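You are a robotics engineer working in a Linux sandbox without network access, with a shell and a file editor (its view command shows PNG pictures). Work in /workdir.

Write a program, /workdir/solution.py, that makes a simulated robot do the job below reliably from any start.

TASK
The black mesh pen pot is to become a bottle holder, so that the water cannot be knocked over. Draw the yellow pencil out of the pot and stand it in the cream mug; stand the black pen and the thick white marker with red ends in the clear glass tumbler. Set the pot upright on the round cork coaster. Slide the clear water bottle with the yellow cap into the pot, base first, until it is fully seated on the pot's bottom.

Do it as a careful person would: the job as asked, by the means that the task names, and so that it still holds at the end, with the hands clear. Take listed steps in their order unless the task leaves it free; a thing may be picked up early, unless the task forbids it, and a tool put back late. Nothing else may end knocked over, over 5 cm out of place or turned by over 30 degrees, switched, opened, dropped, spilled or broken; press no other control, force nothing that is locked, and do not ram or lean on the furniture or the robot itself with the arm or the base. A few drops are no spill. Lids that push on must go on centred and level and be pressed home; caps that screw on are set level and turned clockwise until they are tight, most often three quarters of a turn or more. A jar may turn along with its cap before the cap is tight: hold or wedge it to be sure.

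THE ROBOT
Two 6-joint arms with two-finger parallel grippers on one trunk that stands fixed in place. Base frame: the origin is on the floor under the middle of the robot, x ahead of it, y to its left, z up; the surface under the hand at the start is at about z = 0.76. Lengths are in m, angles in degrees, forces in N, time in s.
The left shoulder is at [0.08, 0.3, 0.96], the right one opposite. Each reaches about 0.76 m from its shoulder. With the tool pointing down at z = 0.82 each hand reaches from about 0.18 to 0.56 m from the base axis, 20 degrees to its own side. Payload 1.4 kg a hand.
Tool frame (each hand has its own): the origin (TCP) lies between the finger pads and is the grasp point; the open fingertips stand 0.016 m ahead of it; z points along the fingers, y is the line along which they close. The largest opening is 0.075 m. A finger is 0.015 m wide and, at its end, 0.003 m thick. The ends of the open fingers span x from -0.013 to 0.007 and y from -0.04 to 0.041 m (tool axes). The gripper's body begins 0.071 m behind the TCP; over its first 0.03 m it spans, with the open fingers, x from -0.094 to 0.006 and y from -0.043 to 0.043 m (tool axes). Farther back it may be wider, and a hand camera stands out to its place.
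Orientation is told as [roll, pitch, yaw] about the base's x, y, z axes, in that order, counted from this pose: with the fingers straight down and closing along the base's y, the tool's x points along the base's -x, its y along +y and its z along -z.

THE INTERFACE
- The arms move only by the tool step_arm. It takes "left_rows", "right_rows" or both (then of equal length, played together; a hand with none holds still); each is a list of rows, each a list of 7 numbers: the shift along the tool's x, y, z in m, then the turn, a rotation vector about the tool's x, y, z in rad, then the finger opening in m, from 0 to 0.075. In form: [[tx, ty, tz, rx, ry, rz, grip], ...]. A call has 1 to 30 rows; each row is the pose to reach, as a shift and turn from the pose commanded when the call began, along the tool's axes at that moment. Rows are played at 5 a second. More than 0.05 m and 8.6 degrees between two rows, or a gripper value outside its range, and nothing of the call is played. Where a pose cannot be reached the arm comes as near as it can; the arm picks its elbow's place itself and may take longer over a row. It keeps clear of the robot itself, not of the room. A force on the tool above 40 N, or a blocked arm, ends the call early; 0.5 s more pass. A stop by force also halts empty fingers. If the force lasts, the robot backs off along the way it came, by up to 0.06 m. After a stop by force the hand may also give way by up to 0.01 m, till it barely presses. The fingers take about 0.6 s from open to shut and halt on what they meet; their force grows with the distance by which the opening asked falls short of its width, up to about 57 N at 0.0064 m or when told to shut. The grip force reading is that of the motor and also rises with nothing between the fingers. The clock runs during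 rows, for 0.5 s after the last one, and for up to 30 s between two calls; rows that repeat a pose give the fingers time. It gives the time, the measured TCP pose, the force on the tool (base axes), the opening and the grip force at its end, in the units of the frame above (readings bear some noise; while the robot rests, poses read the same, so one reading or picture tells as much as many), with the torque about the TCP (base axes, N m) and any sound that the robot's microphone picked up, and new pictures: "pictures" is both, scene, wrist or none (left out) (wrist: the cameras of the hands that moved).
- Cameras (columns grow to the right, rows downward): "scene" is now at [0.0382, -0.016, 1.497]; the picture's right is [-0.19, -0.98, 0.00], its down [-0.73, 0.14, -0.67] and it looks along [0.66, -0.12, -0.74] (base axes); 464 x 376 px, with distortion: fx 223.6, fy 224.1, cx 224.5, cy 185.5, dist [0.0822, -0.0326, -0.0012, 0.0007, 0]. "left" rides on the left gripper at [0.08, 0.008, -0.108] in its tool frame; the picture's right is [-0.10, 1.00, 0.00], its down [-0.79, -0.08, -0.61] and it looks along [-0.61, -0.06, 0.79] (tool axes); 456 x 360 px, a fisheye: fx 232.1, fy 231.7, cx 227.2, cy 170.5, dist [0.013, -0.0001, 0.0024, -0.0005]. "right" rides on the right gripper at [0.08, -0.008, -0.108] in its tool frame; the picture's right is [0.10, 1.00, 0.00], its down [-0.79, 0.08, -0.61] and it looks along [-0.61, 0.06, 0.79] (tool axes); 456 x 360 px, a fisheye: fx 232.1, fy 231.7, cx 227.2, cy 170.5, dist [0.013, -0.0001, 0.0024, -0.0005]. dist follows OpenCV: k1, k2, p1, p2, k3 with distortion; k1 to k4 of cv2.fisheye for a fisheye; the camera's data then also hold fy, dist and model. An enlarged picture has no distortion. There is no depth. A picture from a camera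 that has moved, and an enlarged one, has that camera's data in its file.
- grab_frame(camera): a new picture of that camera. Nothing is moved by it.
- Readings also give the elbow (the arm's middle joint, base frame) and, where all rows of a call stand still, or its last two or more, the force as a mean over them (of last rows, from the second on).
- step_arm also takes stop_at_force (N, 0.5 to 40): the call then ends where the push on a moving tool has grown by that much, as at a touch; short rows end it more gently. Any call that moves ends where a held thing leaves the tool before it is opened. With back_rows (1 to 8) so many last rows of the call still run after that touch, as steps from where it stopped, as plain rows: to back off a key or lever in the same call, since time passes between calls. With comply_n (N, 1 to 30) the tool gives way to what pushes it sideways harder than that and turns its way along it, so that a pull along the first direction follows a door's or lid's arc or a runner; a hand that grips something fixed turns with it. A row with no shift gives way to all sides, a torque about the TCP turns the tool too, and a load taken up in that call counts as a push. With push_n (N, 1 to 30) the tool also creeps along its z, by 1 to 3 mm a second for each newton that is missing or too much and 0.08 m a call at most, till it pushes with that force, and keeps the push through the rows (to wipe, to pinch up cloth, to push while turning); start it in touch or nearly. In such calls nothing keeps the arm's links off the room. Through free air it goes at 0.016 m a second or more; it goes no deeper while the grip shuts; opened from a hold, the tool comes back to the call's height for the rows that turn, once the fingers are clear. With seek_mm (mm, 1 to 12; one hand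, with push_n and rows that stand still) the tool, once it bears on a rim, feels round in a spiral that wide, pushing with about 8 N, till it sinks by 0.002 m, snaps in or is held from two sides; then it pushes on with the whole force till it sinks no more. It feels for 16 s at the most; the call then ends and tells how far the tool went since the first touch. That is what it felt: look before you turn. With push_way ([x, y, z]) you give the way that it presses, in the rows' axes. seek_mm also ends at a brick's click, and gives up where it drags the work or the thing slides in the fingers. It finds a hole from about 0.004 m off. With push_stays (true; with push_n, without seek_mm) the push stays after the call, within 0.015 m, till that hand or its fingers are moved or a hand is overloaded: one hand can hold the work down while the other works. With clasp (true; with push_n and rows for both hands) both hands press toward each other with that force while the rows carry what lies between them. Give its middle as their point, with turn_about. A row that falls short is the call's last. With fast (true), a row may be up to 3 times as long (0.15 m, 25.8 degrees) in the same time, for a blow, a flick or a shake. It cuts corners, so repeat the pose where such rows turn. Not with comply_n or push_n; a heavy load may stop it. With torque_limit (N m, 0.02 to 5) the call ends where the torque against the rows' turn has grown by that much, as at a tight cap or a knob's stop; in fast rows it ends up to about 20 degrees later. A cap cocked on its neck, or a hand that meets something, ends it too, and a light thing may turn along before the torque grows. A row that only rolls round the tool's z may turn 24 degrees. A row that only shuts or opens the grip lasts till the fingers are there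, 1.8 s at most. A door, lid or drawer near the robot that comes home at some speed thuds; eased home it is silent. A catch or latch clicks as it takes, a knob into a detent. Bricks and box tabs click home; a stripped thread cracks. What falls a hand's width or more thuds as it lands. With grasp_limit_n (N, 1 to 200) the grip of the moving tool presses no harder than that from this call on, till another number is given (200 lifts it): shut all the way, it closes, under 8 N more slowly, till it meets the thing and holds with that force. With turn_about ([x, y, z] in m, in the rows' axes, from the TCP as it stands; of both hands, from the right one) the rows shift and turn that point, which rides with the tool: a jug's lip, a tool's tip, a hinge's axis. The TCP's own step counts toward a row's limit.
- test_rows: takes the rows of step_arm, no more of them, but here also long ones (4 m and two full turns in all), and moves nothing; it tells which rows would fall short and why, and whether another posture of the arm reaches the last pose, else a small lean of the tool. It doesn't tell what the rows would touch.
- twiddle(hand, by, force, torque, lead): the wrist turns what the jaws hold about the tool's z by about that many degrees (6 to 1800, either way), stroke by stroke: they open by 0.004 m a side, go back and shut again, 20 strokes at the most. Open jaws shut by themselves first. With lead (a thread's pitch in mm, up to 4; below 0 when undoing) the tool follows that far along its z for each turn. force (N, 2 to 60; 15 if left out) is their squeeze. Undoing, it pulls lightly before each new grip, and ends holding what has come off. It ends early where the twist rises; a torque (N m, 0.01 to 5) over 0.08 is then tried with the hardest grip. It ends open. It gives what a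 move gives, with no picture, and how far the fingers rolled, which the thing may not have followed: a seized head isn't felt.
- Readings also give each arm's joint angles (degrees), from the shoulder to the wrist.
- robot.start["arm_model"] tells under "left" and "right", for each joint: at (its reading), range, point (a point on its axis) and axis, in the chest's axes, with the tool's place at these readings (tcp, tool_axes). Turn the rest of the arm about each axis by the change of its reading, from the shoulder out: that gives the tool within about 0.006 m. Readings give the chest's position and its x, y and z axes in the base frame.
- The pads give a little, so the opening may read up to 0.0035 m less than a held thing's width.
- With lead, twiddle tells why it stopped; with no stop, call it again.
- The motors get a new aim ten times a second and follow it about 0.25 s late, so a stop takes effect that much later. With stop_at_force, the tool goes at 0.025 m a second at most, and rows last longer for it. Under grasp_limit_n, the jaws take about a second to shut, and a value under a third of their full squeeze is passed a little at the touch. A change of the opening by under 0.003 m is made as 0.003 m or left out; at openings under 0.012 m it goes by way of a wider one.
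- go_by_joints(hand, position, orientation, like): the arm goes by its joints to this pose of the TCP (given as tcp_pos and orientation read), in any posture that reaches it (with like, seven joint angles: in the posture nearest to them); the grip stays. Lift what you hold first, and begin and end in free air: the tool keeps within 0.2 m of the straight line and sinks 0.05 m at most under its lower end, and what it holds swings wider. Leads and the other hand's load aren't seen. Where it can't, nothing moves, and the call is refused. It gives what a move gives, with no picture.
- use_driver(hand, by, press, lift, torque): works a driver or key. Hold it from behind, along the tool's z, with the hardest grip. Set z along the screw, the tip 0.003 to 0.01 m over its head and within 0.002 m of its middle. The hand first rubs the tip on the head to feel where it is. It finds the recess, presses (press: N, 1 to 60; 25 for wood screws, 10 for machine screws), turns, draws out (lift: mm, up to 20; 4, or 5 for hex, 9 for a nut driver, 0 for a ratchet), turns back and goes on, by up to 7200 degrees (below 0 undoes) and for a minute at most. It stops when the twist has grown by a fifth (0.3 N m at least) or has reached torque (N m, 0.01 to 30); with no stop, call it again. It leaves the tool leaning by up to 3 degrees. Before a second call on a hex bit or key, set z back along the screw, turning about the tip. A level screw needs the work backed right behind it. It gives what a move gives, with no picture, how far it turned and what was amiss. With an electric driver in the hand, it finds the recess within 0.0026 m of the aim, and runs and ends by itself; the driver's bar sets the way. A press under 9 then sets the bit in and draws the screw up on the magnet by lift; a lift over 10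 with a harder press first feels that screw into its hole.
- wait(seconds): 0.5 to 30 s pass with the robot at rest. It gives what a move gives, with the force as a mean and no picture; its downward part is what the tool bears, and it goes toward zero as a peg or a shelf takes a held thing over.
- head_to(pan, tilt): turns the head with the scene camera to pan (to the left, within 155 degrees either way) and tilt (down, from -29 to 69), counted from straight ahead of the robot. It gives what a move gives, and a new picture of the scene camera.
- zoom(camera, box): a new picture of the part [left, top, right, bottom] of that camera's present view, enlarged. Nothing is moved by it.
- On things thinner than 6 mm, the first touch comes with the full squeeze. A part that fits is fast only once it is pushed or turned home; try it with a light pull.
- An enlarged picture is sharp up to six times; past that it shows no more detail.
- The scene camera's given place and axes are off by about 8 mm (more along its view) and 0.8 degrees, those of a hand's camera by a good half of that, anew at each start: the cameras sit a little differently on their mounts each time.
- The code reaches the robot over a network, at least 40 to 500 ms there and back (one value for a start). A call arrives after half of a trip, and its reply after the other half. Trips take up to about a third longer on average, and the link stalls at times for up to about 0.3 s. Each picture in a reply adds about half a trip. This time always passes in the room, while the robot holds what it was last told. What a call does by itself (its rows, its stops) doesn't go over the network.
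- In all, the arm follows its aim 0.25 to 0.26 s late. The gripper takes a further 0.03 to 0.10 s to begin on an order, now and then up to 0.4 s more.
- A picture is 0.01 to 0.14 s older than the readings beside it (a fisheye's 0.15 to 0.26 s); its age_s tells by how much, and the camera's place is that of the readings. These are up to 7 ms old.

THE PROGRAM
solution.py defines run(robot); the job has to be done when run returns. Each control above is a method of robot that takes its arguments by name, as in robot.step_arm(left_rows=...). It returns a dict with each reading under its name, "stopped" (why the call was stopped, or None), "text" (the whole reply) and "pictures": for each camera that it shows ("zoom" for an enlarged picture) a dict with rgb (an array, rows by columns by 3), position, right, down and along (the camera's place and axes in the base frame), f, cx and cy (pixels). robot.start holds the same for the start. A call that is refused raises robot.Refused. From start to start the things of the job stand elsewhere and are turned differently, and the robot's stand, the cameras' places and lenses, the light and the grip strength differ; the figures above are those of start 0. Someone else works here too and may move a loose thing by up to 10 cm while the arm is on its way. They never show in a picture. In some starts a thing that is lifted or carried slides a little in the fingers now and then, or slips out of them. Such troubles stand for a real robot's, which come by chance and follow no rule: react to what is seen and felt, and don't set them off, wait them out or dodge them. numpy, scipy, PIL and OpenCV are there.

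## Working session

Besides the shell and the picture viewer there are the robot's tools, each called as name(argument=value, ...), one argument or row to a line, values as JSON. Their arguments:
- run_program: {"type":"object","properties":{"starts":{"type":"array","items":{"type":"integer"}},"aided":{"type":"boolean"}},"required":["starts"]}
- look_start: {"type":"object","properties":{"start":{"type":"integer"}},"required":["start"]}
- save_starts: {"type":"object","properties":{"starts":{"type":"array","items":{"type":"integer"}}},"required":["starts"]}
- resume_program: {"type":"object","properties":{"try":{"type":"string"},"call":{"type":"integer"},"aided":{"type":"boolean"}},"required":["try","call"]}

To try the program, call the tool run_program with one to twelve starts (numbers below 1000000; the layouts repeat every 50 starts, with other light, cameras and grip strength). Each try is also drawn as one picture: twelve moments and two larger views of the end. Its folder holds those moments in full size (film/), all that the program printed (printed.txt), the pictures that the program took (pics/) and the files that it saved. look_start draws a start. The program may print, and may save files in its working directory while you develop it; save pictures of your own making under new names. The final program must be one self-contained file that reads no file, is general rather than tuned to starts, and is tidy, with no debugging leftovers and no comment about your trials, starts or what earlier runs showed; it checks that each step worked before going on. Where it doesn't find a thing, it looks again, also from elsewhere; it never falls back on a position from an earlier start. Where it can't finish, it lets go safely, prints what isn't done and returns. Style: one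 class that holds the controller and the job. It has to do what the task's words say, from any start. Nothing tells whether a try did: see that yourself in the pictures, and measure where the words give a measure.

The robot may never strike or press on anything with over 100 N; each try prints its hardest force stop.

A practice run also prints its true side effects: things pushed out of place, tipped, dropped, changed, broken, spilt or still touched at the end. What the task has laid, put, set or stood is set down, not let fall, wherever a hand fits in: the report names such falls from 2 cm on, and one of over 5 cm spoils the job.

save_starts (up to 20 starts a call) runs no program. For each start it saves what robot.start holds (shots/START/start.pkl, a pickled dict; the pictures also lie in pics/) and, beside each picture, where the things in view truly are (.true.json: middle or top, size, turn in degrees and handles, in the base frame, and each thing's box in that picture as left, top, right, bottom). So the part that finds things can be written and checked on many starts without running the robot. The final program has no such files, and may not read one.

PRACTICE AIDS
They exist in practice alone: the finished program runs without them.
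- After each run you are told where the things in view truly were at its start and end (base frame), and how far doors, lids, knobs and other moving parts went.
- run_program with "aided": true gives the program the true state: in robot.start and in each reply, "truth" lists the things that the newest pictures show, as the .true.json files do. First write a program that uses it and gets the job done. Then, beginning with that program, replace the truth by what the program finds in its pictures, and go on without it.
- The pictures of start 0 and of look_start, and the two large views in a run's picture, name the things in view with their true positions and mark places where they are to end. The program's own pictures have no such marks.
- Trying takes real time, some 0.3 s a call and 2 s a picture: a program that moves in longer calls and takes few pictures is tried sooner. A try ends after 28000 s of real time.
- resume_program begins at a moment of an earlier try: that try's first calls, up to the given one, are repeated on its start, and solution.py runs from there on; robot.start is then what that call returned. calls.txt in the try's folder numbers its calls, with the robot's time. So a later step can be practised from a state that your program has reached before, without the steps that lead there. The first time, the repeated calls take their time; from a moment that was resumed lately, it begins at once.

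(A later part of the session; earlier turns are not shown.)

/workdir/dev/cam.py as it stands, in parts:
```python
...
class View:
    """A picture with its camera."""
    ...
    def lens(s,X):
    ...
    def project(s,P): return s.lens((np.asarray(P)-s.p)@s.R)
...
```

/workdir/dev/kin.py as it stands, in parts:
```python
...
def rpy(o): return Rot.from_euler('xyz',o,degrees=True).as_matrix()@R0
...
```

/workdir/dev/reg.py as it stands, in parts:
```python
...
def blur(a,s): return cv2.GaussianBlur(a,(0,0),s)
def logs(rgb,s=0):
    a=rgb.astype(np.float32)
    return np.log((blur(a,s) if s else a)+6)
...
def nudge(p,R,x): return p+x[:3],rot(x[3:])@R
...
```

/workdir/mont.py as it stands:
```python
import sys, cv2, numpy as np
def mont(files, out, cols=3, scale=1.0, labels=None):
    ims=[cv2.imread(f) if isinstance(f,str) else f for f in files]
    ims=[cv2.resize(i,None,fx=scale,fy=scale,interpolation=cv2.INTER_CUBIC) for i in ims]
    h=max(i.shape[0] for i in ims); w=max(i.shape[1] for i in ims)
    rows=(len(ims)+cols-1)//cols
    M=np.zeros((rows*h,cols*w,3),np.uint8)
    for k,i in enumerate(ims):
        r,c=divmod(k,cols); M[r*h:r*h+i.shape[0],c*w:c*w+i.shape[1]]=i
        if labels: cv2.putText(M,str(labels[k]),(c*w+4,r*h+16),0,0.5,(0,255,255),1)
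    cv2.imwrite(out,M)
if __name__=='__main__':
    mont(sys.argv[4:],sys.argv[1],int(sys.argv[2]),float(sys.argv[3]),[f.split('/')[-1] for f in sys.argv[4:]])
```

run_program(
  starts=[2,3,4,5,6,7,8,9,10,13,14,17],
  aided=true,
)

```text
start 2: the program ran to its end; ended at 22 s after 17 calls; force stops 0; side effects: none; picture: runs/006_start2/film.png
truly, at the start (base frame, m): pencil middle [0.495, 0.101, 0.849], turned -34.0 degrees; mug middle [0.656, 0.307, 0.807], turned 62.0 degrees; marker pen middle [0.518, 0.067, 0.831], turned -168.0 degrees; tumbler middle [0.686, 0.099, 0.806], turned 23.0 degrees; pen middle [0.495, 0.072, 0.835], turned 21.0 degrees; pen pot middle [0.521, 0.083, 0.809], turned 86.0 degrees; coaster middle [0.617, -0.129, 0.763], turned 51.0 degrees; water bottle middle [0.484, -0.292, 0.866], turned -125.0 degrees; lid middle [0.484, -0.292, 0.97], turned -126.0 degrees; control key middle [0.467, -0.589, 0.785], slid to -0.0 (shut 0.0, open 0.004); shift key middle [0.487, -0.595, 0.787], slid to -0.0 (shut 0.0, open 0.004); caps lock key middle [0.505, -0.586, 0.788], slid to -0.0 (shut 0.0, open 0.004); tab key middle [0.523, -0.58, 0.79], slid to -0.0 (shut 0.0, open 0.004); meta key middle [0.472, -0.612, 0.785], slid to -0.0 (shut 0.0, open 0.004); backtick key middle [0.54, -0.571, 0.792], slid to -0.0 (shut 0.0, open 0.004); escape key middle [0.564, -0.566, 0.795], slid to -0.0 (shut 0.0, open 0.004)
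truly, at the end (base frame, m): pencil middle [0.495, 0.101, 0.849], turned -34.0 degrees; mug middle [0.656, 0.307, 0.807], turned 62.0 degrees; marker pen middle [0.518, 0.067, 0.831], turned -168.0 degrees; tumbler middle [0.686, 0.099, 0.806], turned 23.0 degrees; pen middle [0.495, 0.072, 0.835], turned 21.0 degrees; pen pot middle [0.521, 0.083, 0.809], turned 86.0 degrees; coaster middle [0.617, -0.129, 0.763], turned 51.0 degrees; water bottle middle [0.484, -0.292, 0.866], turned -125.0 degrees; lid middle [0.484, -0.292, 0.97], turned -126.0 degrees; headphone stand middle [0.86, 0.04, 0.901], turned -90.0 degrees
truly, parts that move: control key slides from 0 (shut) to 4 (open) mm: -0 at the start, -0 to -0 on the way, -0 at the end; shift key slides from 0 (shut) to 4 (open) mm: -0 at the start, -0 to -0 on the way, -0 at the end; caps lock key slides from 0 (shut) to 4 (open) mm: -0 at the start, -0 to -0 on the way, -0 at the end; tab key slides from 0 (shut) to 4 (open) mm: -0 at the start, -0 to -0 on the way, -0 at the end; meta key slides from 0 (shut) to 4 (open) mm: -0 at the start, -0 to -0 on the way, -0 at the end; backtick key slides from 0 (shut) to 4 (open) mm: -0 at the start, -0 to -0 on the way, -0 at the end; escape key slides from 0 (shut) to 4 (open) mm: -0 at the start, -0 to -0 on the way, -0 at the end; a key slides from 0 (shut) to 4 (open) mm: -0 at the start, -0 to -0 on the way, -0 at the end

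start 3: the program ran to its end; ended at 25 s after 17 calls; force stops 0; side effects: none; picture: runs/006_start3/film.png
truly, at the start (base frame, m): pencil middle [0.422, -0.052, 0.849], turned 127.0 degrees; mug middle [0.436, 0.188, 0.807], turned -159.0 degrees; marker pen middle [0.412, -0.012, 0.831], turned -7.0 degrees; tumbler middle [0.565, 0.1, 0.806], turned -12.0 degrees; pen middle [0.431, -0.024, 0.835], turned -178.0 degrees; pen pot middle [0.403, -0.026, 0.809], turned -114.0 degrees; coaster middle [0.548, -0.173, 0.763], turned 160.0 degrees; water bottle middle [0.392, -0.225, 0.866], turned -114.0 degrees; lid middle [0.392, -0.225, 0.97], turned -114.0 degrees; headphones middle [0.638, -0.578, 0.802], turned -90.0 degrees; headphone lead middle [0.62, -0.567, 0.77]; escape key middle [0.464, -0.616, 0.795], slid to -0.0 (shut 0.0, open 0.004); memory stick middle [0.8, -0.203, 0.764], turned -78.0 degrees; backtick key middle [0.44, -0.621, 0.792], slid to -0.0 (shut 0.0, open 0.004); function one key middle [0.468, -0.64, 0.795], slid to -0.0 (shut 0.0, open 0.004); memory stick middle [0.8, -0.152, 0.764], turned -103.0 degrees
truly, at the end (base frame, m): pencil middle [0.422, -0.052, 0.849], turned 127.0 degrees; mug middle [0.436, 0.188, 0.807], turned -159.0 degrees; marker pen middle [0.412, -0.012, 0.831], turned -7.0 degrees; tumbler middle [0.565, 0.1, 0.806], turned -12.0 degrees; pen middle [0.431, -0.024, 0.835], turned -178.0 degrees; pen pot middle [0.403, -0.026, 0.809], turned -114.0 degrees; coaster middle [0.548, -0.173, 0.763], turned 160.0 degrees; water bottle middle [0.392, -0.225, 0.866], turned -114.0 degrees; lid middle [0.392, -0.225, 0.97], turned -114.0 degrees; headphone stand middle [0.76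, -0.01, 0.901], turned -90.0 degrees
truly, parts that move: escape key slides from 0 (shut) to 4 (open) mm: -0 at the start, -0 to -0 on the way, -0 at the end; backtick key slides from 0 (shut) to 4 (open) mm: -0 at the start, -0 to -0 on the way, -0 at the end; function one key slides from 0 (shut) to 4 (open) mm: -0 at the start, -0 to -0 on the way, -0 at the end; control key slides from 0 (shut) to 4 (open) mm: -0 at the start, -0 to -0 on the way, -0 at the end; shift key slides from 0 (shut) to 4 (open) mm: -0 at the start, -0 to -0 on the way, -0 at the end; tab key slides from 0 (shut) to 4 (open) mm: -0 at the start, -0 to -0 on the way, -0 at the end; caps lock key slides from 0 (shut) to 4 (open) mm: -0 at the start, -0 to -0 on the way, -0 at the end; one key slides from 0 (shut) to 4 (open) mm: -0 at the start, -0 to -0 on the way, -0 at the end

start 4: the program ran to its end; ended at 20 s after 17 calls; force stops 0; side effects: none; picture: runs/006_start4/film.png
truly, at the start (base frame, m): pencil middle [0.559, 0.024, 0.849], turned 132.0 degrees; mug middle [0.503, 0.241, 0.807], turned -103.0 degrees; marker pen middle [0.545, 0.063, 0.831], turned -2.0 degrees; tumbler middle [0.679, 0.066, 0.806], turned 70.0 degrees; pen middle [0.566, 0.053, 0.835], turned -173.0 degrees; pen pot middle [0.538, 0.048, 0.809], turned -109.0 degrees; coaster middle [0.658, -0.107, 0.763], turned 151.0 degrees; water bottle middle [0.483, -0.322, 0.866], turned -156.0 degrees; lid middle [0.483, -0.322, 0.97], turned -156.0 degrees; control key middle [0.467, -0.639, 0.785], slid to -0.0 (shut 0.0, open 0.004); shift key middle [0.487, -0.645, 0.787], slid to -0.0 (shut 0.0, open 0.004); caps lock key middle [0.505, -0.636, 0.788], slid to -0.0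 (shut 0.0, open 0.004); tab key middle [0.523, -0.63, 0.79], slid to -0.0 (shut 0.0, open 0.004); backtick key middle [0.54, -0.621, 0.792], slid to -0.0 (shut 0.0, open 0.004); meta key middle [0.472, -0.662, 0.785], slid to -0.0 (shut 0.0, open 0.004); escape key middle [0.564, -0.616, 0.795], slid to -0.0 (shut 0.0, open 0.004)
truly, at the end (base frame, m): pencil middle [0.559, 0.024, 0.849], turned 132.0 degrees; mug middle [0.503, 0.241, 0.807], turned -103.0 degrees; marker pen middle [0.545, 0.063, 0.831], turned -2.0 degrees; tumbler middle [0.679, 0.066, 0.806], turned 70.0 degrees; pen middle [0.566, 0.053, 0.835], turned -173.0 degrees; pen pot middle [0.538, 0.048, 0.809], turned -109.0 degrees; coaster middle [0.658, -0.107, 0.763], turned 151.0 degrees; water bottle middle [0.483, -0.322, 0.866], turned -156.0 degrees; lid middle [0.483, -0.322, 0.97], turned -156.0 degrees; headphone stand middle [0.86, -0.01, 0.901], turned -90.0 degrees; notebook middle [0.86, 0.23, 0.766], turned -84.0 degrees
truly, parts that move: control key slides from 0 (shut) to 4 (open) mm: -0 at the start, -0 to -0 on the way, -0 at the end; shift key slides from 0 (shut) to 4 (open) mm: -0 at the start, -0 to -0 on the way, -0 at the end; caps lock key slides from 0 (shut) to 4 (open) mm: -0 at the start, -0 to -0 on the way, -0 at the end; tab key slides from 0 (shut) to 4 (open) mm: -0 at the start, -0 to -0 on the way, -0 at the end; backtick key slides from 0 (shut) to 4 (open) mm: -0 at the start, -0 to -0 on the way, -0 at the end; meta key slides from 0 (shut) to 4 (open) mm: -0 at the start, -0 to -0 on the way, -0 at the end; escape key slides from 0 (shut) to 4 (open) mm: -0 at the start, -0 to -0 on the way, -0 at the end; one key slides from 0 (shut) to 4 (open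) mm: -0 at the start, -0 to -0 on the way, -0 at the end

start 5: the program ran to its end; ended at 21 s after 17 calls; force stops 0; side effects: none; picture: runs/006_start5/film.png
truly, at the start (base frame, m): pencil middle [0.563, 0.015, 0.849], turned 151.0 degrees; mug middle [0.66, 0.236, 0.807], turned -33.0 degrees; marker pen middle [0.537, 0.048, 0.831], turned 17.0 degrees; tumbler middle [0.675, -0.003, 0.806], turned 35.0 degrees; pen middle [0.56, 0.045, 0.835], turned -154.0 degrees; pen pot middle [0.535, 0.031, 0.809], turned -90.0 degrees; coaster middle [0.527, -0.133, 0.763], turned 121.0 degrees; water bottle middle [0.581, -0.251, 0.866], turned -92.0 degrees; lid middle [0.581, -0.251, 0.97], turned -92.0 degrees; control key middle [0.467, -0.639, 0.785], slid to -0.0 (shut 0.0, open 0.004); backtick key middle [0.54, -0.621, 0.792], slid to -0.0 (shut 0.0, open 0.004); tab key middle [0.523, -0.63, 0.79], slid to -0.0 (shut 0.0, open 0.004); caps lock key middle [0.505, -0.636, 0.788], slid to -0.0 (shut 0.0, open 0.004); escape key middle [0.564, -0.616, 0.795], slid to -0.0 (shut 0.0, open 0.004); shift key middle [0.487, -0.645, 0.787], slid to -0.0 (shut 0.0, open 0.004); one key middle [0.544, -0.64, 0.792], slid to -0.0 (shut 0.0, open 0.004)
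truly, at the end (base frame, m): pencil middle [0.563, 0.015, 0.849], turned 151.0 degrees; mug middle [0.66, 0.236, 0.807], turned -33.0 degrees; marker pen middle [0.537, 0.048, 0.831], turned 17.0 degrees; tumbler middle [0.675, -0.003, 0.806], turned 35.0 degrees; pen middle [0.56, 0.045, 0.835], turned -154.0 degrees; pen pot middle [0.535, 0.031, 0.809], turned -90.0 degrees; coaster middle [0.527, -0.133, 0.763], turned 121.0 degrees; water bottle middle [0.581, -0.251, 0.866], turned -92.0 degrees; lid middle [0.581, -0.251, 0.97], turned -92.0 degrees; headphone stand middle [0.86, -0.01, 0.901], turned -90.0 degrees; notebook middle [0.86, 0.23, 0.766], turned -84.0 degrees
truly, parts that move: control key slides from 0 (shut) to 4 (open) mm: -0 at the start, -0 to -0 on the way, -0 at the end; backtick key slides from 0 (shut) to 4 (open) mm: -0 at the start, -0 to -0 on the way, -0 at the end; tab key slides from 0 (shut) to 4 (open) mm: -0 at the start, -0 to -0 on the way, -0 at the end; caps lock key slides from 0 (shut) to 4 (open) mm: -0 at the start, -0 to -0 on the way, -0 at the end; escape key slides from 0 (shut) to 4 (open) mm: -0 at the start, -0 to -0 on the way, -0 at the end; shift key slides from 0 (shut) to 4 (open) mm: -0 at the start, -0 to -0 on the way, -0 at the end; one key slides from 0 (shut) to 4 (open) mm: -0 at the start, -0 to -0 on the way, -0 at the end

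start 6: the program ran to its end; ended at 23 s after 17 calls; force stops 0; side effects: none; picture: runs/006_start6/film.png
truly, at the start (base frame, m): pencil middle [0.441, 0.175, 0.849], turned -24.0 degrees; mug middle [0.514, 0.289, 0.807], turned 89.0 degrees; marker pen middle [0.469, 0.145, 0.831], turned -158.0 degrees; tumbler middle [0.586, 0.072, 0.806], turned -132.0 degrees; pen middle [0.447, 0.146, 0.835], turned 31.0 degrees; pen pot middle [0.47, 0.162, 0.809], turned 95.0 degrees; coaster middle [0.563, -0.122, 0.763], turned -178.0 degrees; water bottle middle [0.491, -0.294, 0.866], turned -175.0 degrees; lid middle [0.491, -0.294, 0.97], turned -175.0 degrees; control key middle [0.417, -0.589, 0.785], slid to -0.0 (shut 0.0, open 0.004); caps lock key middle [0.455, -0.586, 0.788], slid to -0.0 (shut 0.0, open 0.004); shift key middle [0.437, -0.595, 0.787], slid to -0.0 (shut 0.0, open 0.004); tab key middle [0.473, -0.58, 0.79], slid to -0.0 (shut 0.0, open 0.004); backtick key middle [0.49, -0.571, 0.792], slid to -0.0 (shut 0.0, open 0.004); meta key middle [0.422, -0.612, 0.785], slid to -0.0 (shut 0.0, open 0.004); escape key middle [0.514, -0.566, 0.795], slid to -0.0 (shut 0.0, open 0.004)
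truly, at the end (base frame, m): pencil middle [0.441, 0.175, 0.849], turned -24.0 degrees; mug middle [0.514, 0.289, 0.807], turned 89.0 degrees; marker pen middle [0.469, 0.145, 0.831], turned -158.0 degrees; tumbler middle [0.586, 0.072, 0.806], turned -132.0 degrees; pen middle [0.447, 0.146, 0.835], turned 31.0 degrees; pen pot middle [0.47, 0.162, 0.809], turned 95.0 degrees; coaster middle [0.563, -0.122, 0.763], turned -178.0 degrees; water bottle middle [0.491, -0.294, 0.866], turned -175.0 degrees; lid middle [0.491, -0.294, 0.97], turned -175.0 degrees; headphone stand middle [0.81, 0.04, 0.901], turned -90.0 degrees; notebook middle [0.81, 0.28, 0.766], turned -84.0 degrees
truly, parts that move: control key slides from 0 (shut) to 4 (open) mm: -0 at the start, -0 to -0 on the way, -0 at the end; caps lock key slides from 0 (shut) to 4 (open) mm: -0 at the start, -0 to -0 on the way, -0 at the end; shift key slides from 0 (shut) to 4 (open) mm: -0 at the start, -0 to -0 on the way, -0 at the end; tab key slides from 0 (shut) to 4 (open) mm: -0 at the start, -0 to -0 on the way, -0 at the end; backtick key slides from 0 (shut) to 4 (open) mm: -0 at the start, -0 to -0 on the way, -0 at the end; meta key slides from 0 (shut) to 4 (open) mm: -0 at the start, -0 to -0 on the way, -0 at the end; escape key slides from 0 (shut) to 4 (open) mm: -0 at the start, -0 to -0 on the way, -0 at the end; one key slides from 0 (shut) to 4 (open) mm: -0 at the start, -0 to -0 on the way, -0 at the end

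start 7: the program ran to its end; ended at 25 s after 17 calls; force stops 0; side effects: none; picture: runs/006_start7/film.png
truly, at the start (base frame, m): pencil middle [0.448, 0.193, 0.849], turned -93.0 degrees; mug middle [0.505, 0.31, 0.807], turned -56.0 degrees; marker pen middle [0.43, 0.156, 0.831], turned 132.0 degrees; tumbler middle [0.597, 0.114, 0.806], turned 104.0 degrees; pen middle [0.423, 0.178, 0.835], turned -38.0 degrees; pen pot middle [0.446, 0.161, 0.809], turned 26.0 degrees; coaster middle [0.627, -0.104, 0.763], turned -148.0 degrees; water bottle middle [0.475, -0.135, 0.866], turned -72.0 degrees; lid middle [0.475, -0.135, 0.97], turned -72.0 degrees; backtick key middle [0.49, -0.521, 0.792], slid to -0.0 (shut 0.0, open 0.004); tab key middle [0.473, -0.53, 0.79], slid to -0.0 (shut 0.0, open 0.004); control key middle [0.417, -0.539, 0.785], slid to -0.0 (shut 0.0, open 0.004); escape key middle [0.514, -0.516, 0.795], slid to -0.0 (shut 0.0, open 0.004); caps lock key middle [0.455, -0.536, 0.788], slid to -0.0 (shut 0.0, open 0.004); shift key middle [0.437, -0.545, 0.787], slid to -0.0 (shut 0.0, open 0.004); one key middle [0.494, -0.54, 0.792], slid to -0.0 (shut 0.0, open 0.004)
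truly, at the end (base frame, m): pencil middle [0.448, 0.193, 0.849], turned -93.0 degrees; mug middle [0.505, 0.31, 0.807], turned -56.0 degrees; marker pen middle [0.43, 0.156, 0.831], turned 132.0 degrees; tumbler middle [0.597, 0.114, 0.806], turned 104.0 degrees; pen middle [0.423, 0.178, 0.835], turned -38.0 degrees; pen pot middle [0.446, 0.161, 0.809], turned 26.0 degrees; coaster middle [0.627, -0.104, 0.763], turned -148.0 degrees; water bottle middle [0.475, -0.135, 0.866], turned -72.0 degrees; lid middle [0.475, -0.135, 0.97], turned -72.0 degrees; backtick key middle [0.49, -0.521, 0.792], slid to -0.0 (shut 0.0, open 0.004); escape key middle [0.514, -0.516, 0.795], slid to -0.0 (shut 0.0, open 0.004); tab key middle [0.473, -0.53, 0.79], slid to -0.0 (shut 0.0, open 0.004); caps lock key middle [0.455, -0.536, 0.788], slid to -0.0 (shut 0.0, open 0.004); control key middle [0.417, -0.539, 0.785], slid to -0.0 (shut 0.0, open 0.004); shift key middle [0.437, -0.545, 0.787], slid to -0.0 (shut 0.0, open 0.004); one key middle [0.494, -0.54, 0.792], slid to -0.0 (shut 0.0, open 0.004)
truly, parts that move: backtick key slides from 0 (shut) to 4 (open) mm: -0 at the start, -0 to -0 on the way, -0 at the end; tab key slides from 0 (shut) to 4 (open) mm: -0 at the start, -0 to -0 on the way, -0 at the end; control key slides from 0 (shut) to 4 (open) mm: -0 at the start, -0 to -0 on the way, -0 at the end; escape key slides from 0 (shut) to 4 (open) mm: -0 at the start, -0 to -0 on the way, -0 at the end; caps lock key slides from 0 (shut) to 4 (open) mm: -0 at the start, -0 to -0 on the way, -0 at the end; shift key slides from 0 (shut) to 4 (open) mm: -0 at the start, -0 to -0 on the way, -0 at the end; one key slides from 0 (shut) to 4 (open) mm: -0 at the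 start, -0 to -0 on the way, -0 at the end; meta key slides from 0 (shut) to 4 (open) mm: -0 at the start, -0 to -0 on the way, -0 at the end

start 8: the program ran to its end; ended at 22 s after 17 calls; force stops 0; side effects: none; picture: runs/006_start8/film.png
truly, at the start (base frame, m): pencil middle [0.585, 0.067, 0.849], turned 112.0 degrees; mug middle [0.538, 0.232, 0.807], turned -24.0 degrees; marker pen middle [0.585, 0.109, 0.831], turned -22.0 degrees; tumbler middle [0.719, 0.102, 0.806], turned -101.0 degrees; pen middle [0.601, 0.092, 0.835], turned 167.0 degrees; pen pot middle [0.573, 0.097, 0.809], turned -129.0 degrees; coaster middle [0.647, -0.056, 0.763], turned -158.0 degrees; water bottle middle [0.483, -0.104, 0.866], turned -27.0 degrees; lid middle [0.483, -0.104, 0.97], turned -28.0 degrees; control key middle [0.467, -0.589, 0.785], slid to -0.0 (shut 0.0, open 0.004); caps lock key middle [0.505, -0.586, 0.788], slid to -0.0 (shut 0.0, open 0.004); backtick key middle [0.54, -0.571, 0.792], slid to -0.0 (shut 0.0, open 0.004); tab key middle [0.523, -0.58, 0.79], slid to -0.0 (shut 0.0, open 0.004); shift key middle [0.487, -0.595, 0.787], slid to -0.0 (shut 0.0, open 0.004); escape key middle [0.564, -0.566, 0.795], slid to -0.0 (shut 0.0, open 0.004); meta key middle [0.472, -0.612, 0.785], slid to -0.0 (shut 0.0, open 0.004)
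truly, at the end (base frame, m): pencil middle [0.585, 0.067, 0.849], turned 112.0 degrees; mug middle [0.538, 0.232, 0.807], turned -24.0 degrees; marker pen middle [0.585, 0.109, 0.831], turned -22.0 degrees; tumbler middle [0.719, 0.102, 0.806], turned -101.0 degrees; pen middle [0.601, 0.092, 0.835], turned 167.0 degrees; pen pot middle [0.573, 0.097, 0.809], turned -129.0 degrees; coaster middle [0.647, -0.056, 0.763], turned -158.0 degrees; water bottle middle [0.483, -0.104, 0.866], turned -27.0 degrees; lid middle [0.483, -0.104, 0.97], turned -28.0 degrees; headphone stand middle [0.86, 0.04, 0.901], turned -90.0 degrees; notebook middle [0.86, 0.28, 0.766], turned -84.0 degrees
truly, parts that move: control key slides from 0 (shut) to 4 (open) mm: -0 at the start, -0 to -0 on the way, -0 at the end; caps lock key slides from 0 (shut) to 4 (open) mm: -0 at the start, -0 to -0 on the way, -0 at the end; backtick key slides from 0 (shut) to 4 (open) mm: -0 at the start, -0 to -0 on the way, -0 at the end; tab key slides from 0 (shut) to 4 (open) mm: -0 at the start, -0 to -0 on the way, -0 at the end; shift key slides from 0 (shut) to 4 (open) mm: -0 at the start, -0 to -0 on the way, -0 at the end; escape key slides from 0 (shut) to 4 (open) mm: -0 at the start, -0 to -0 on the way, -0 at the end; meta key slides from 0 (shut) to 4 (open) mm: -0 at the start, -0 to -0 on the way, -0 at the end; one key slides from 0 (shut) to 4 (open) mm: -0 at the start, -0 to -0 on the way, -0 at the end

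start 9: the program ran to its end; ended at 26 s after 17 calls; force stops 0; side effects: none; picture: runs/006_start9/film.png
truly, at the start (base frame, m): pencil middle [0.506, 0.023, 0.849], turned -116.0 degrees; mug middle [0.608, 0.327, 0.807], turned 89.0 degrees; marker pen middle [0.475, -0.005, 0.831], turned 109.0 degrees; tumbler middle [0.65, 0.042, 0.806], turned 162.0 degrees; pen middle [0.477, 0.018, 0.835], turned -61.0 degrees; pen pot middle [0.492, -0.006, 0.809], turned 3.0 degrees; coaster middle [0.7, -0.09, 0.763], turned 127.0 degrees; water bottle middle [0.528, -0.266, 0.866], turned 165.0 degrees; lid middle [0.528, -0.266, 0.97], turned 165.0 degrees; control key middle [0.467, -0.589, 0.785], slid to -0.0 (shut 0.0, open 0.004); backtick key middle [0.54, -0.571, 0.792], slid to -0.0 (shut 0.0, open 0.004); caps lock key middle [0.505, -0.586, 0.788], slid to -0.0 (shut 0.0, open 0.004); tab key middle [0.523, -0.58, 0.79], slid to -0.0 (shut 0.0, open 0.004); shift key middle [0.487, -0.595, 0.787], slid to -0.0 (shut 0.0, open 0.004); escape key middle [0.564, -0.566, 0.795], slid to -0.0 (shut 0.0, open 0.004); meta key middle [0.472, -0.612, 0.785], slid to -0.0 (shut 0.0, open 0.004)
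truly, at the end (base frame, m): pencil middle [0.506, 0.023, 0.849], turned -116.0 degrees; marker pen middle [0.475, -0.005, 0.831], turned 109.0 degrees; tumbler middle [0.65, 0.042, 0.806], turned 162.0 degrees; pen middle [0.477, 0.018, 0.835], turned -61.0 degrees; pen pot middle [0.492, -0.006, 0.809], turned 3.0 degrees; coaster middle [0.7, -0.09, 0.763], turned 127.0 degrees; water bottle middle [0.528, -0.266, 0.866], turned 165.0 degrees; lid middle [0.528, -0.266, 0.97], turned 165.0 degrees; headphone stand middle [0.86, 0.04, 0.901], turned -90.0 degrees
truly, parts that move: control key slides from 0 (shut) to 4 (open) mm: -0 at the start, -0 to -0 on the way, -0 at the end; backtick key slides from 0 (shut) to 4 (open) mm: -0 at the start, -0 to -0 on the way, -0 at the end; caps lock key slides from 0 (shut) to 4 (open) mm: -0 at the start, -0 to -0 on the way, -0 at the end; tab key slides from 0 (shut) to 4 (open) mm: -0 at the start, -0 to -0 on the way, -0 at the end; shift key slides from 0 (shut) to 4 (open) mm: -0 at the start, -0 to -0 on the way, -0 at the end; escape key slides from 0 (shut) to 4 (open) mm: -0 at the start, -0 to -0 on the way, -0 at the end; meta key slides from 0 (shut) to 4 (open) mm: -0 at the start, -0 to -0 on the way, -0 at the end; one key slides from 0 (shut) to 4 (open) mm: -0 at the start, -0 to -0 on the way, -0 at the end

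start 10: the program ran to its end; ended at 20 s after 17 calls; force stops 0; side effects: none; picture: runs/006_start10/film.png
truly, at the start (base frame, m): pencil middle [0.476, 0.027, 0.849], turned 150.0 degrees; mug middle [0.569, 0.213, 0.807], turned 116.0 degrees; marker pen middle [0.45, 0.06, 0.831], turned 16.0 degrees; tumbler middle [0.641, 0.02, 0.806], turned 157.0 degrees; pen middle [0.473, 0.056, 0.835], turned -155.0 degrees; pen pot middle [0.448, 0.043, 0.809], turned -91.0 degrees; coaster middle [0.453, -0.125, 0.763], turned 21.0 degrees; water bottle middle [0.62, -0.21, 0.866], turned -131.0 degrees; lid middle [0.62, -0.21, 0.97], turned -131.0 degrees; backtick key middle [0.49, -0.621, 0.792], slid to -0.0 (shut 0.0, open 0.004); escape key middle [0.514, -0.616, 0.795], slid to -0.0 (shut 0.0, open 0.004); tab key middle [0.473, -0.63, 0.79], slid to -0.0 (shut 0.0, open 0.004); control key middle [0.417, -0.639, 0.785], slid to -0.0 (shut 0.0, open 0.004); caps lock key middle [0.455, -0.636, 0.788], slid to -0.0 (shut 0.0, open 0.004); shift key middle [0.437, -0.645, 0.787], slid to -0.0 (shut 0.0, open 0.004); one key middle [0.494, -0.64, 0.792], slid to -0.0 (shut 0.0, open 0.004)
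truly, at the end (base frame, m): pencil middle [0.476, 0.027, 0.849], turned 150.0 degrees; mug middle [0.569, 0.213, 0.807], turned 116.0 degrees; marker pen middle [0.45, 0.06, 0.831], turned 16.0 degrees; tumbler middle [0.641, 0.02, 0.806], turned 157.0 degrees; pen middle [0.473, 0.056, 0.835], turned -155.0 degrees; pen pot middle [0.448, 0.043, 0.809], turned -91.0 degrees; coaster middle [0.453, -0.125, 0.763], turned 21.0 degrees; water bottle middle [0.62, -0.21, 0.866], turned -131.0 degrees; lid middle [0.62, -0.21, 0.97], turned -131.0 degrees; headphone stand middle [0.81, -0.01, 0.901], turned -90.0 degrees
truly, parts that move: backtick key slides from 0 (shut) to 4 (open) mm: -0 at the start, -0 to -0 on the way, -0 at the end; escape key slides from 0 (shut) to 4 (open) mm: -0 at the start, -0 to -0 on the way, -0 at the end; tab key slides from 0 (shut) to 4 (open) mm: -0 at the start, -0 to -0 on the way, -0 at the end; control key slides from 0 (shut) to 4 (open) mm: -0 at the start, -0 to -0 on the way, -0 at the end; caps lock key slides from 0 (shut) to 4 (open) mm: -0 at the start, -0 to -0 on the way, -0 at the end; shift key slides from 0 (shut) to 4 (open) mm: -0 at the start, -0 to -0 on the way, -0 at the end; one key slides from 0 (shut) to 4 (open) mm: -0 at the start, -0 to -0 on the way, -0 at the end; meta key slides from 0 (shut) to 4 (open) mm: -0 at the start, -0 to -0 on the way, -0 at the end

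start 13: the program ran to its end; ended at 20 s after 17 calls; force stops 0; side effects: none; picture: runs/006_start13/film.png
truly, at the start (base frame, m): pencil middle [0.628, 0.153, 0.849], turned -125.0 degrees; mug middle [0.476, 0.279, 0.807], turned -29.0 degrees; marker pen middle [0.594, 0.131, 0.831], turned 101.0 degrees; tumbler middle [0.634, 0.251, 0.806], turned 75.0 degrees; pen middle [0.599, 0.153, 0.835], turned -70.0 degrees; pen pot middle [0.61, 0.127, 0.809], turned -5.0 degrees; coaster middle [0.584, 0.003, 0.763], turned 65.0 degrees; water bottle middle [0.57, -0.166, 0.866], turned 40.0 degrees; lid middle [0.57, -0.166, 0.97], turned 40.0 degrees; backtick key middle [0.49, -0.521, 0.792], slid to -0.0 (shut 0.0, open 0.004); control key middle [0.417, -0.539, 0.785], slid to -0.0 (shut 0.0, open 0.004); tab key middle [0.473, -0.53, 0.79], slid to -0.0 (shut 0.0, open 0.004); caps lock key middle [0.455, -0.536, 0.788], slid to -0.0 (shut 0.0, open 0.004); escape key middle [0.514, -0.516, 0.795], slid to -0.0 (shut 0.0, open 0.004); shift key middle [0.437, -0.545, 0.787], slid to -0.0 (shut 0.0, open 0.004); one key middle [0.494, -0.54, 0.792], slid to -0.0 (shut 0.0, open 0.004)
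truly, at the end (base frame, m): pencil middle [0.628, 0.153, 0.849], turned -125.0 degrees; mug middle [0.476, 0.279, 0.807], turned -29.0 degrees; marker pen middle [0.594, 0.131, 0.831], turned 101.0 degrees; tumbler middle [0.634, 0.251, 0.806], turned 75.0 degrees; pen middle [0.599, 0.153, 0.835], turned -70.0 degrees; pen pot middle [0.61, 0.127, 0.809], turned -5.0 degrees; coaster middle [0.584, 0.003, 0.763], turned 65.0 degrees; water bottle middle [0.57, -0.166, 0.866], turned 40.0 degrees; lid middle [0.57, -0.166, 0.97], turned 40.0 degrees; headphone stand middle [0.81, 0.09, 0.901], turned -90.0 degrees; notebook middle [0.81, 0.33, 0.766], turned -84.0 degrees; memory stick middle [0.85, -0.052, 0.764], turned -103.0 degrees; memory stick middle [0.85, -0.103, 0.764], turned -78.0 degrees; backtick key middle [0.49, -0.521, 0.792], slid to -0.0 (shut 0.0, open 0.004); escape key middle [0.514, -0.516, 0.795], slid to -0.0 (shut 0.0, open 0.004); tab key middle [0.473, -0.53, 0.79], slid to -0.0 (shut 0.0, open 0.004)
truly, parts that move: backtick key slides from 0 (shut) to 4 (open) mm: -0 at the start, -0 to -0 on the way, -0 at the end; control key slides from 0 (shut) to 4 (open) mm: -0 at the start, -0 to -0 on the way, -0 at the end; tab key slides from 0 (shut) to 4 (open) mm: -0 at the start, -0 to -0 on the way, -0 at the end; caps lock key slides from 0 (shut) to 4 (open) mm: -0 at the start, -0 to -0 on the way, -0 at the end; escape key slides from 0 (shut) to 4 (open) mm: -0 at the start, -0 to -0 on the way, -0 at the end; shift key slides from 0 (shut) to 4 (open) mm: -0 at the start, -0 to -0 on the way, -0 at the end; one key slides from 0 (shut) to 4 (open) mm: -0 at the start, -0 to -0 on the way, -0 at the end; meta key slides from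 0 (shut) to 4 (open) mm: -0 at the start, -0 to -0 on the way, -0 at the end

start 14: the program ran to its end; ended at 21 s after 17 calls; force stops 0; side effects: none; picture: runs/006_start14/film.png
truly, at the start (base frame, m): pencil middle [0.416, -0.078, 0.849], turned 129.0 degrees; mug middle [0.416, 0.17, 0.807], turned 5.0 degrees; marker pen middle [0.404, -0.038, 0.831], turned -6.0 degrees; tumbler middle [0.612, 0.083, 0.806], turned 169.0 degrees; pen middle [0.424, -0.05, 0.835], turned -176.0 degrees; pen pot middle [0.396, -0.053, 0.809], turned -112.0 degrees; coaster middle [0.569, -0.084, 0.763], turned 159.0 degrees; water bottle middle [0.419, -0.264, 0.866], turned 95.0 degrees; lid middle [0.419, -0.264, 0.97], turned 95.0 degrees; control key middle [0.367, -0.639, 0.785], slid to -0.0 (shut 0.0, open 0.004); backtick key middle [0.44, -0.621, 0.792], slid to -0.0 (shut 0.0, open 0.004); tab key middle [0.423, -0.63, 0.79], slid to -0.0 (shut 0.0, open 0.004); caps lock key middle [0.405, -0.636, 0.788], slid to -0.0 (shut 0.0, open 0.004); escape key middle [0.464, -0.616, 0.795], slid to -0.0 (shut 0.0, open 0.004); pen middle [0.74, 0.345, 0.765], turned -6.0 degrees; shift key middle [0.387, -0.645, 0.787], slid to -0.0 (shut 0.0, open 0.004)
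truly, at the end (base frame, m): pencil middle [0.416, -0.078, 0.849], turned 129.0 degrees; mug middle [0.416, 0.17, 0.807], turned 5.0 degrees; marker pen middle [0.404, -0.038, 0.831], turned -6.0 degrees; tumbler middle [0.612, 0.083, 0.806], turned 169.0 degrees; pen middle [0.424, -0.05, 0.835], turned -176.0 degrees; pen pot middle [0.396, -0.053, 0.809], turned -112.0 degrees; coaster middle [0.569, -0.084, 0.763], turned 159.0 degrees; water bottle middle [0.419, -0.264, 0.866], turned 95.0 degrees; lid middle [0.419, -0.264, 0.97], turned 95.0 degrees; headphone stand middle [0.76, -0.01, 0.901], turned -90.0 degrees
truly, parts that move: control key slides from 0 (shut) to 4 (open) mm: -0 at the start, -0 to -0 on the way, -0 at the end; backtick key slides from 0 (shut) to 4 (open) mm: -0 at the start, -0 to -0 on the way, -0 at the end; tab key slides from 0 (shut) to 4 (open) mm: -0 at the start, -0 to -0 on the way, -0 at the end; caps lock key slides from 0 (shut) to 4 (open) mm: -0 at the start, -0 to -0 on the way, -0 at the end; escape key slides from 0 (shut) to 4 (open) mm: -0 at the start, -0 to -0 on the way, -0 at the end; shift key slides from 0 (shut) to 4 (open) mm: -0 at the start, -0 to -0 on the way, -0 at the end; one key slides from 0 (shut) to 4 (open) mm: -0 at the start, -0 to -0 on the way, -0 at the end; function one key slides from 0 (shut) to 4 (open) mm: -0 at the start, -0 to -0 on the way, -0 at the end

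start 17: the program ran to its end; ended at 20 s after 17 calls; force stops 0; side effects: none; picture: runs/006_start17/film.png
truly, at the start (base frame, m): pencil middle [0.504, 0.071, 0.849], turned 127.0 degrees; mug middle [0.482, 0.307, 0.807], turned -90.0 degrees; marker pen middle [0.494, 0.111, 0.831], turned -7.0 degrees; tumbler middle [0.6, 0.214, 0.806], turned 82.0 degrees; pen middle [0.513, 0.099, 0.835], turned -178.0 degrees; pen pot middle [0.485, 0.097, 0.809], turned -114.0 degrees; coaster middle [0.626, -0.083, 0.763], turned -87.0 degrees; water bottle middle [0.467, -0.017, 0.866], turned 47.0 degrees; backtick key middle [0.49, -0.571, 0.792], slid to -0.0 (shut 0.0, open 0.004); escape key middle [0.514, -0.566, 0.795], slid to -0.0 (shut 0.0, open 0.004); tab key middle [0.473, -0.58, 0.79], slid to -0.0 (shut 0.0, open 0.004); control key middle [0.417, -0.589, 0.785], slid to -0.0 (shut 0.0, open 0.004); caps lock key middle [0.455, -0.586, 0.788], slid to -0.0 (shut 0.0, open 0.004); lid middle [0.467, -0.017, 0.97], turned 47.0 degrees; shift key middle [0.437, -0.595, 0.787], slid to -0.0 (shut 0.0, open 0.004); one key middle [0.494, -0.59, 0.792], slid to -0.0 (shut 0.0, open 0.004)
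truly, at the end (base frame, m): pencil middle [0.504, 0.071, 0.849], turned 127.0 degrees; mug middle [0.482, 0.307, 0.807], turned -90.0 degrees; marker pen middle [0.494, 0.111, 0.831], turned -7.0 degrees; tumbler middle [0.6, 0.214, 0.806], turned 82.0 degrees; pen middle [0.513, 0.099, 0.835], turned -178.0 degrees; pen pot middle [0.485, 0.097, 0.809], turned -114.0 degrees; coaster middle [0.626, -0.083, 0.763], turned -87.0 degrees; water bottle middle [0.467, -0.017, 0.866], turned 47.0 degrees; lid middle [0.467, -0.017, 0.97], turned 47.0 degrees; headphone stand middle [0.81, 0.04, 0.901], turned -90.0 degrees; notebook middle [0.81, 0.28, 0.766], turned -84.0 degrees
truly, parts that move: backtick key slides from 0 (shut) to 4 (open) mm: -0 at the start, -0 to -0 on the way, -0 at the end; escape key slides from 0 (shut) to 4 (open) mm: -0 at the start, -0 to -0 on the way, -0 at the end; tab key slides from 0 (shut) to 4 (open) mm: -0 at the start, -0 to -0 on the way, -0 at the end; control key slides from 0 (shut) to 4 (open) mm: -0 at the start, -0 to -0 on the way, -0 at the end; caps lock key slides from 0 (shut) to 4 (open) mm: -0 at the start, -0 to -0 on the way, -0 at the end; shift key slides from 0 (shut) to 4 (open) mm: -0 at the start, -0 to -0 on the way, -0 at the end; one key slides from 0 (shut) to 4 (open) mm: -0 at the start, -0 to -0 on the way, -0 at the end; meta key slides from 0 (shut) to 4 (open) mm: -0 at the start, -0 to -0 on the way, -0 at the end
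```

```bash
cd /workdir; ls runs; df -h . | tail -1; du -sh runs
```

```text
003_start0
004_start0
004_start1
005_start0
006_start10
006_start13
006_start14
006_start17
006_start2
006_start3
006_start4
006_start5
006_start6
006_start7
006_start8
006_start9
/dev/vda        252G  2.0G   80G   3% /
400M	runs
```

```bash
cd /workdir; cat > dev/t6.py <<'E'
import sys,pickle,time,glob; sys.path[:0]=['dev','.']
from reg import *
from mont import mont
def mount(h):
    s=1 if h=='left' else -1
    along=np.array([-0.61,-0.06*s,0.79]); right=np.array([-0.10*s,1,0]); along/=np.linalg.norm(along); right-=along*(right@along); right/=np.linalg.norm(right)
    return np.array([0.08,0.008*s,-0.108]),np.c_[right,np.cross(along,right),along]
ims=[]
for r in ['006_start2','006_start5']:
    L=pickle.load(open(f'runs/{r}/log.pkl','rb'))
    for h in('left','right'):
        X=[x for t,x in L if h in x.get('pictures',{}) and t=='look']
        x=X[0]; v=View(x['pictures'][h]); R=rpy(x[h+'_orientation']); print(R.T@(v.p-x[h+'_tcp_pos']),(R.T@v.R).T.round(4).tolist())
        v.p,v.R=R.T@(v.p-x[h+'_tcp_pos']),R.T@v.R
        G=0
        for x in X:
            y=logs(x['pictures'][h]['rgb'],0.7); g=np.sqrt((cv2.Sobel(y,cv2.CV_32F,1,0)**2+cv2.Sobel(y,cv2.CV_32F,0,1)**2).sum(2)); G=G+np.log(g+0.05)/len(X)
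        im=cv2.cvtColor(np.clip(np.exp(G)*120,0,255).astype(np.uint8),cv2.COLOR_GRAY2BGR)
        im=cv2.resize(im[110:300,40:420],None,fx=2.4,fy=2.4,interpolation=cv2.INTER_CUBIC)
        for s in(1,-1):
            for P in ([(0.007,0.0675,-0.063),(0.007,0.0475,-0.016),(0.007,0.0405,0.016),(0.007,0.0375,0.016),(-0.005,0.0375,0.016),(-0.059,0.042,-0.038)],):
                u=(v.project(np.array(P)*[1,s,1])-[40,110]+0.5)*2.4-0.5
                cv2.polylines(im,[(u*16).astype(np.int32)],False,(0,0,255),1,cv2.LINE_AA,4)
        ims.append(im)
mont(ims,'view/a.png',2,1)
E
python3 dev/t6.py
```

```text
[ 0.0795111   0.00766571 -0.10784411] [[-0.0972, 0.9953, -0.0004], [-0.7859, -0.077, -0.6136], [-0.6107, -0.0594, 0.7896]]
[ 0.07919921 -0.00780291 -0.10703028] [[0.0979, 0.9952, -0.0007], [-0.7859, 0.0769, -0.6135], [-0.6105, 0.0606, 0.7897]]
[ 0.08007663  0.00772132 -0.10828068] [[-0.0988, 0.9951, 0.0015], [-0.7871, -0.0772, -0.612], [-0.6089, -0.0616, 0.7909]]
[ 0.08092774 -0.00820827 -0.10808226] [[0.0971, 0.9953, 0.0016], [-0.7879, 0.0778, -0.6109], [-0.6081, 0.058, 0.7917]]
```

View /workdir/view/a.png

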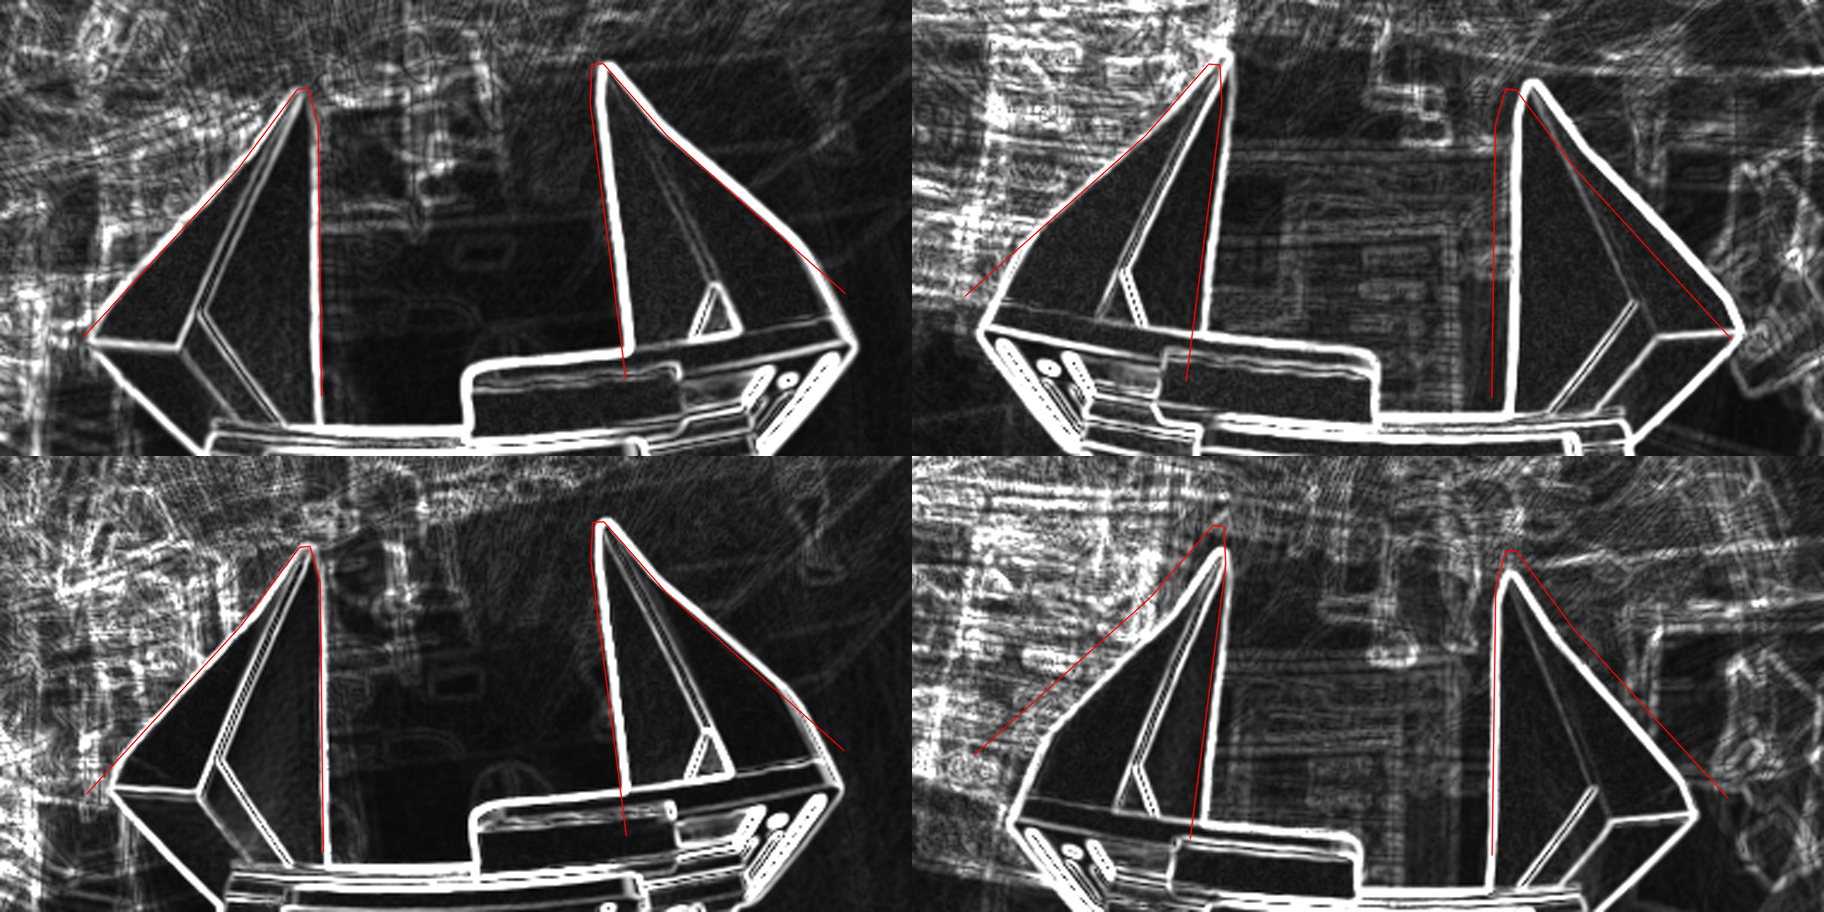

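```bash
cd /workdir; cat > dev/t7.py <<'E'
import sys,pickle,time,glob; sys.path[:0]=['dev','.']
from reg import *
from mont import mont
from scipy.ndimage import map_coordinates
np.set_printoptions(precision=2,suppress=True,linewidth=200)
def mount(h):
    s=1 if h=='left' else -1
    along=np.array([-0.610,-0.060*s,0.790]); right=np.array([-0.098*s,0.995,0]); along/=np.linalg.norm(along); right-=along*(right@along); right/=np.linalg.norm(right)
    return np.array([0.080,0.008*s,-0.108]),np.c_[right,np.cross(along,right),along]
D=[]; M=[]
for f in sorted(glob.glob('runs/006_*/log.pkl')):
    L=pickle.load(open(f,'rb'))
    for h in('left','right'):
        X=[x for t,x in L if h in x.get('pictures',{}) and t in('look','start')]
        v=View(X[1]['pictures'][h]); R=rpy(X[1][h+'_orientation']); M.append((R.T@(v.p-X[1][h+'_tcp_pos']))*[1,1 if h=='left' else -1,1]); v.p0,v.R0=mount(h); v.gap=X[1][h+'_finger_gap']
        G=0
        for x in X:
            y=blur(x['pictures'][h]['rgb'].astype(np.float32),0.8); g=np.sqrt((cv2.Sobel(y,cv2.CV_32F,1,0)**2+cv2.Sobel(y,cv2.CV_32F,0,1)**2).sum(2)); G=G+np.log(g+8)/len(X)
        v.G=G; D.append(v)
print(np.mean(M,0)*1000,np.std(M,0)*1000)
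def outline(s):
    # outer edge (x=0.007): y offsets at z stations; inner edge y offsets
    zo=[0.0145,0.004,-0.008,-0.020,-0.032,-0.044]; 
    outer=np.c_[np.full(6,0.007),s[:6],zo]
    inner=np.c_[[-0.006,-0.02,-0.035,-0.05],s[6:10],[0.015,0.001,-0.014,-0.029]]
    seg=lambda P,n:np.concatenate([a+(b-a)*np.linspace(0,1,n,endpoint=False)[:,None] for a,b in zip(P[:-1],P[1:])])
    P=np.r_[seg(outer,8),seg(inner,10),np.c_[np.full(4,0.007),np.linspace(0.0005,0.002,4),np.full(4,s[10])]]
    P[:,1]+=0.0375
    return np.r_[P,P*[1,-1,1]]
def score(v,P,X,G):
    R=Rot.from_rotvec(X[:,3:]).as_matrix()@v.R0
    uv=v.lens(np.einsum('nki,nij->nkj',P[None]-(v.p0+X[:,:3])[:,None],R)).astype(np.float32)
    return map_coordinates(G,[uv[...,1],uv[...,0]],order=1,mode='nearest').mean(1)
sd=np.array([0.003]*3+[0.006]*3)
def fit(v,P):
    rng=np.random.default_rng(0); mu=np.zeros(6); C=np.diag((sd*1.5)**2)
    for it in range(14):
        X=rng.multivariate_normal(mu,C,1500 if it==0 else 300); G=blur(v.G,2.0) if it<2 else v.G
        s=score(v,P,X,G)-0.003*((X/sd)**2).sum(1); E=X[np.argsort(-s)[:30]]; mu=E.mean(0); C=1.3*np.cov(E.T)+0.1*C
    return mu,s.max()
s=np.array([0.0033,0.0055,0.008,0.0117,0.0168,0.022,0,0.001,0.002,0.003,0.016])
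from scipy.optimize import minimize
for rnd in range(4):
    P=outline(s); F=[fit(v,P) for v in D]; X=np.array([f[0] for f in F])
    print('mean',X.mean(0)[:3]*1000,np.degrees(X.mean(0)[3:]),'sd',X.std(0)[:3]*1000,np.degrees(X.std(0)[3:]),np.mean([f[1] for f in F]),np.min([f[1] for f in F]))
    if rnd==3: break
    Xc=X-X.mean(0)*[1,0,1,0,1,0]
    s=minimize(lambda s:-sum(score(v,outline(s/1000),x[None],v.G)[0] for v,x in zip(D,Xc)),s*1000,method='Powell',bounds=[(a*1000-3,a*1000+3) for a in s]).x/1000; print(s*1000)
print(np.c_[X[:,:3]*1000,np.degrees(X[:,3:])][:8])
ims=[]
for v,x in list(zip(D,X))[:4]:
    im=cv2.resize(v.rgb[110:300,40:420,::-1],None,fx=2.4,fy=2.4,interpolation=cv2.INTER_CUBIC)
    v.p,v.R=nudge(v.p0,v.R0,x)
    for u in (v.project(P)-[40,110]+0.5)*2.4-0.5: cv2.circle(im,(int(u[0]*16),int(u[1]*16)),12,(0,0,255),-1,cv2.LINE_AA,4)
    ims.append(im)
mont(ims,'view/a.png',2,1)
E
python3 dev/t7.py
```

```text
[  79.72    7.66 -107.64] [0.59 0.56 0.43]
mean [0.26 0.34 0.8 ] [0.03 0.13 0.08] sd [4.28 2.64 4.21] [0.19 0.18 0.16] 5.472562054411807 5.089767651555092
[ 2.93  4.9   6.78 10.95 16.07 20.99  0.33  0.88  2.14  3.32 14.58]
mean [-0.03  0.3   0.02] [0.04 0.02 0.05] sd [4.26 2.65 4.16] [0.2  0.16 0.18] 5.49157470672331 5.10458029569941
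[ 2.92  4.89  6.78 10.92 16.09 20.97  0.33  0.88  2.15  3.32 14.57]
mean [-0.03  0.32  0.  ] [0.04 0.02 0.06] sd [4.26 2.64 4.16] [0.2  0.17 0.18] 5.491576158086294 5.1047243290737505
[ 2.93  4.9   6.77 10.93 16.1  20.95  0.32  0.88  2.14  3.32 14.58]
mean [-0.03  0.32  0.  ] [0.04 0.02 0.06] sd [4.26 2.64 4.16] [0.2  0.17 0.18] 5.491610746993305 5.104704809023501
[[ 3.22 -1.64 -1.09  0.01  0.11  0.09]
 [-0.7   1.01  2.61  0.13  0.15  0.22]
 [ 7.16  7.83 -8.94 -0.01 -0.03 -0.43]
 [-5.98 -3.23  3.23  0.47 -0.07 -0.02]
 [ 1.15  3.21 -1.91 -0.25 -0.04  0.11]
 [ 5.63 -0.03 -2.46 -0.07  0.3   0.14]
 [ 0.5  -3.31  4.49 -0.03  0.2   0.01]
 [-7.38  2.58  4.78 -0.07  0.14  0.19]]
```

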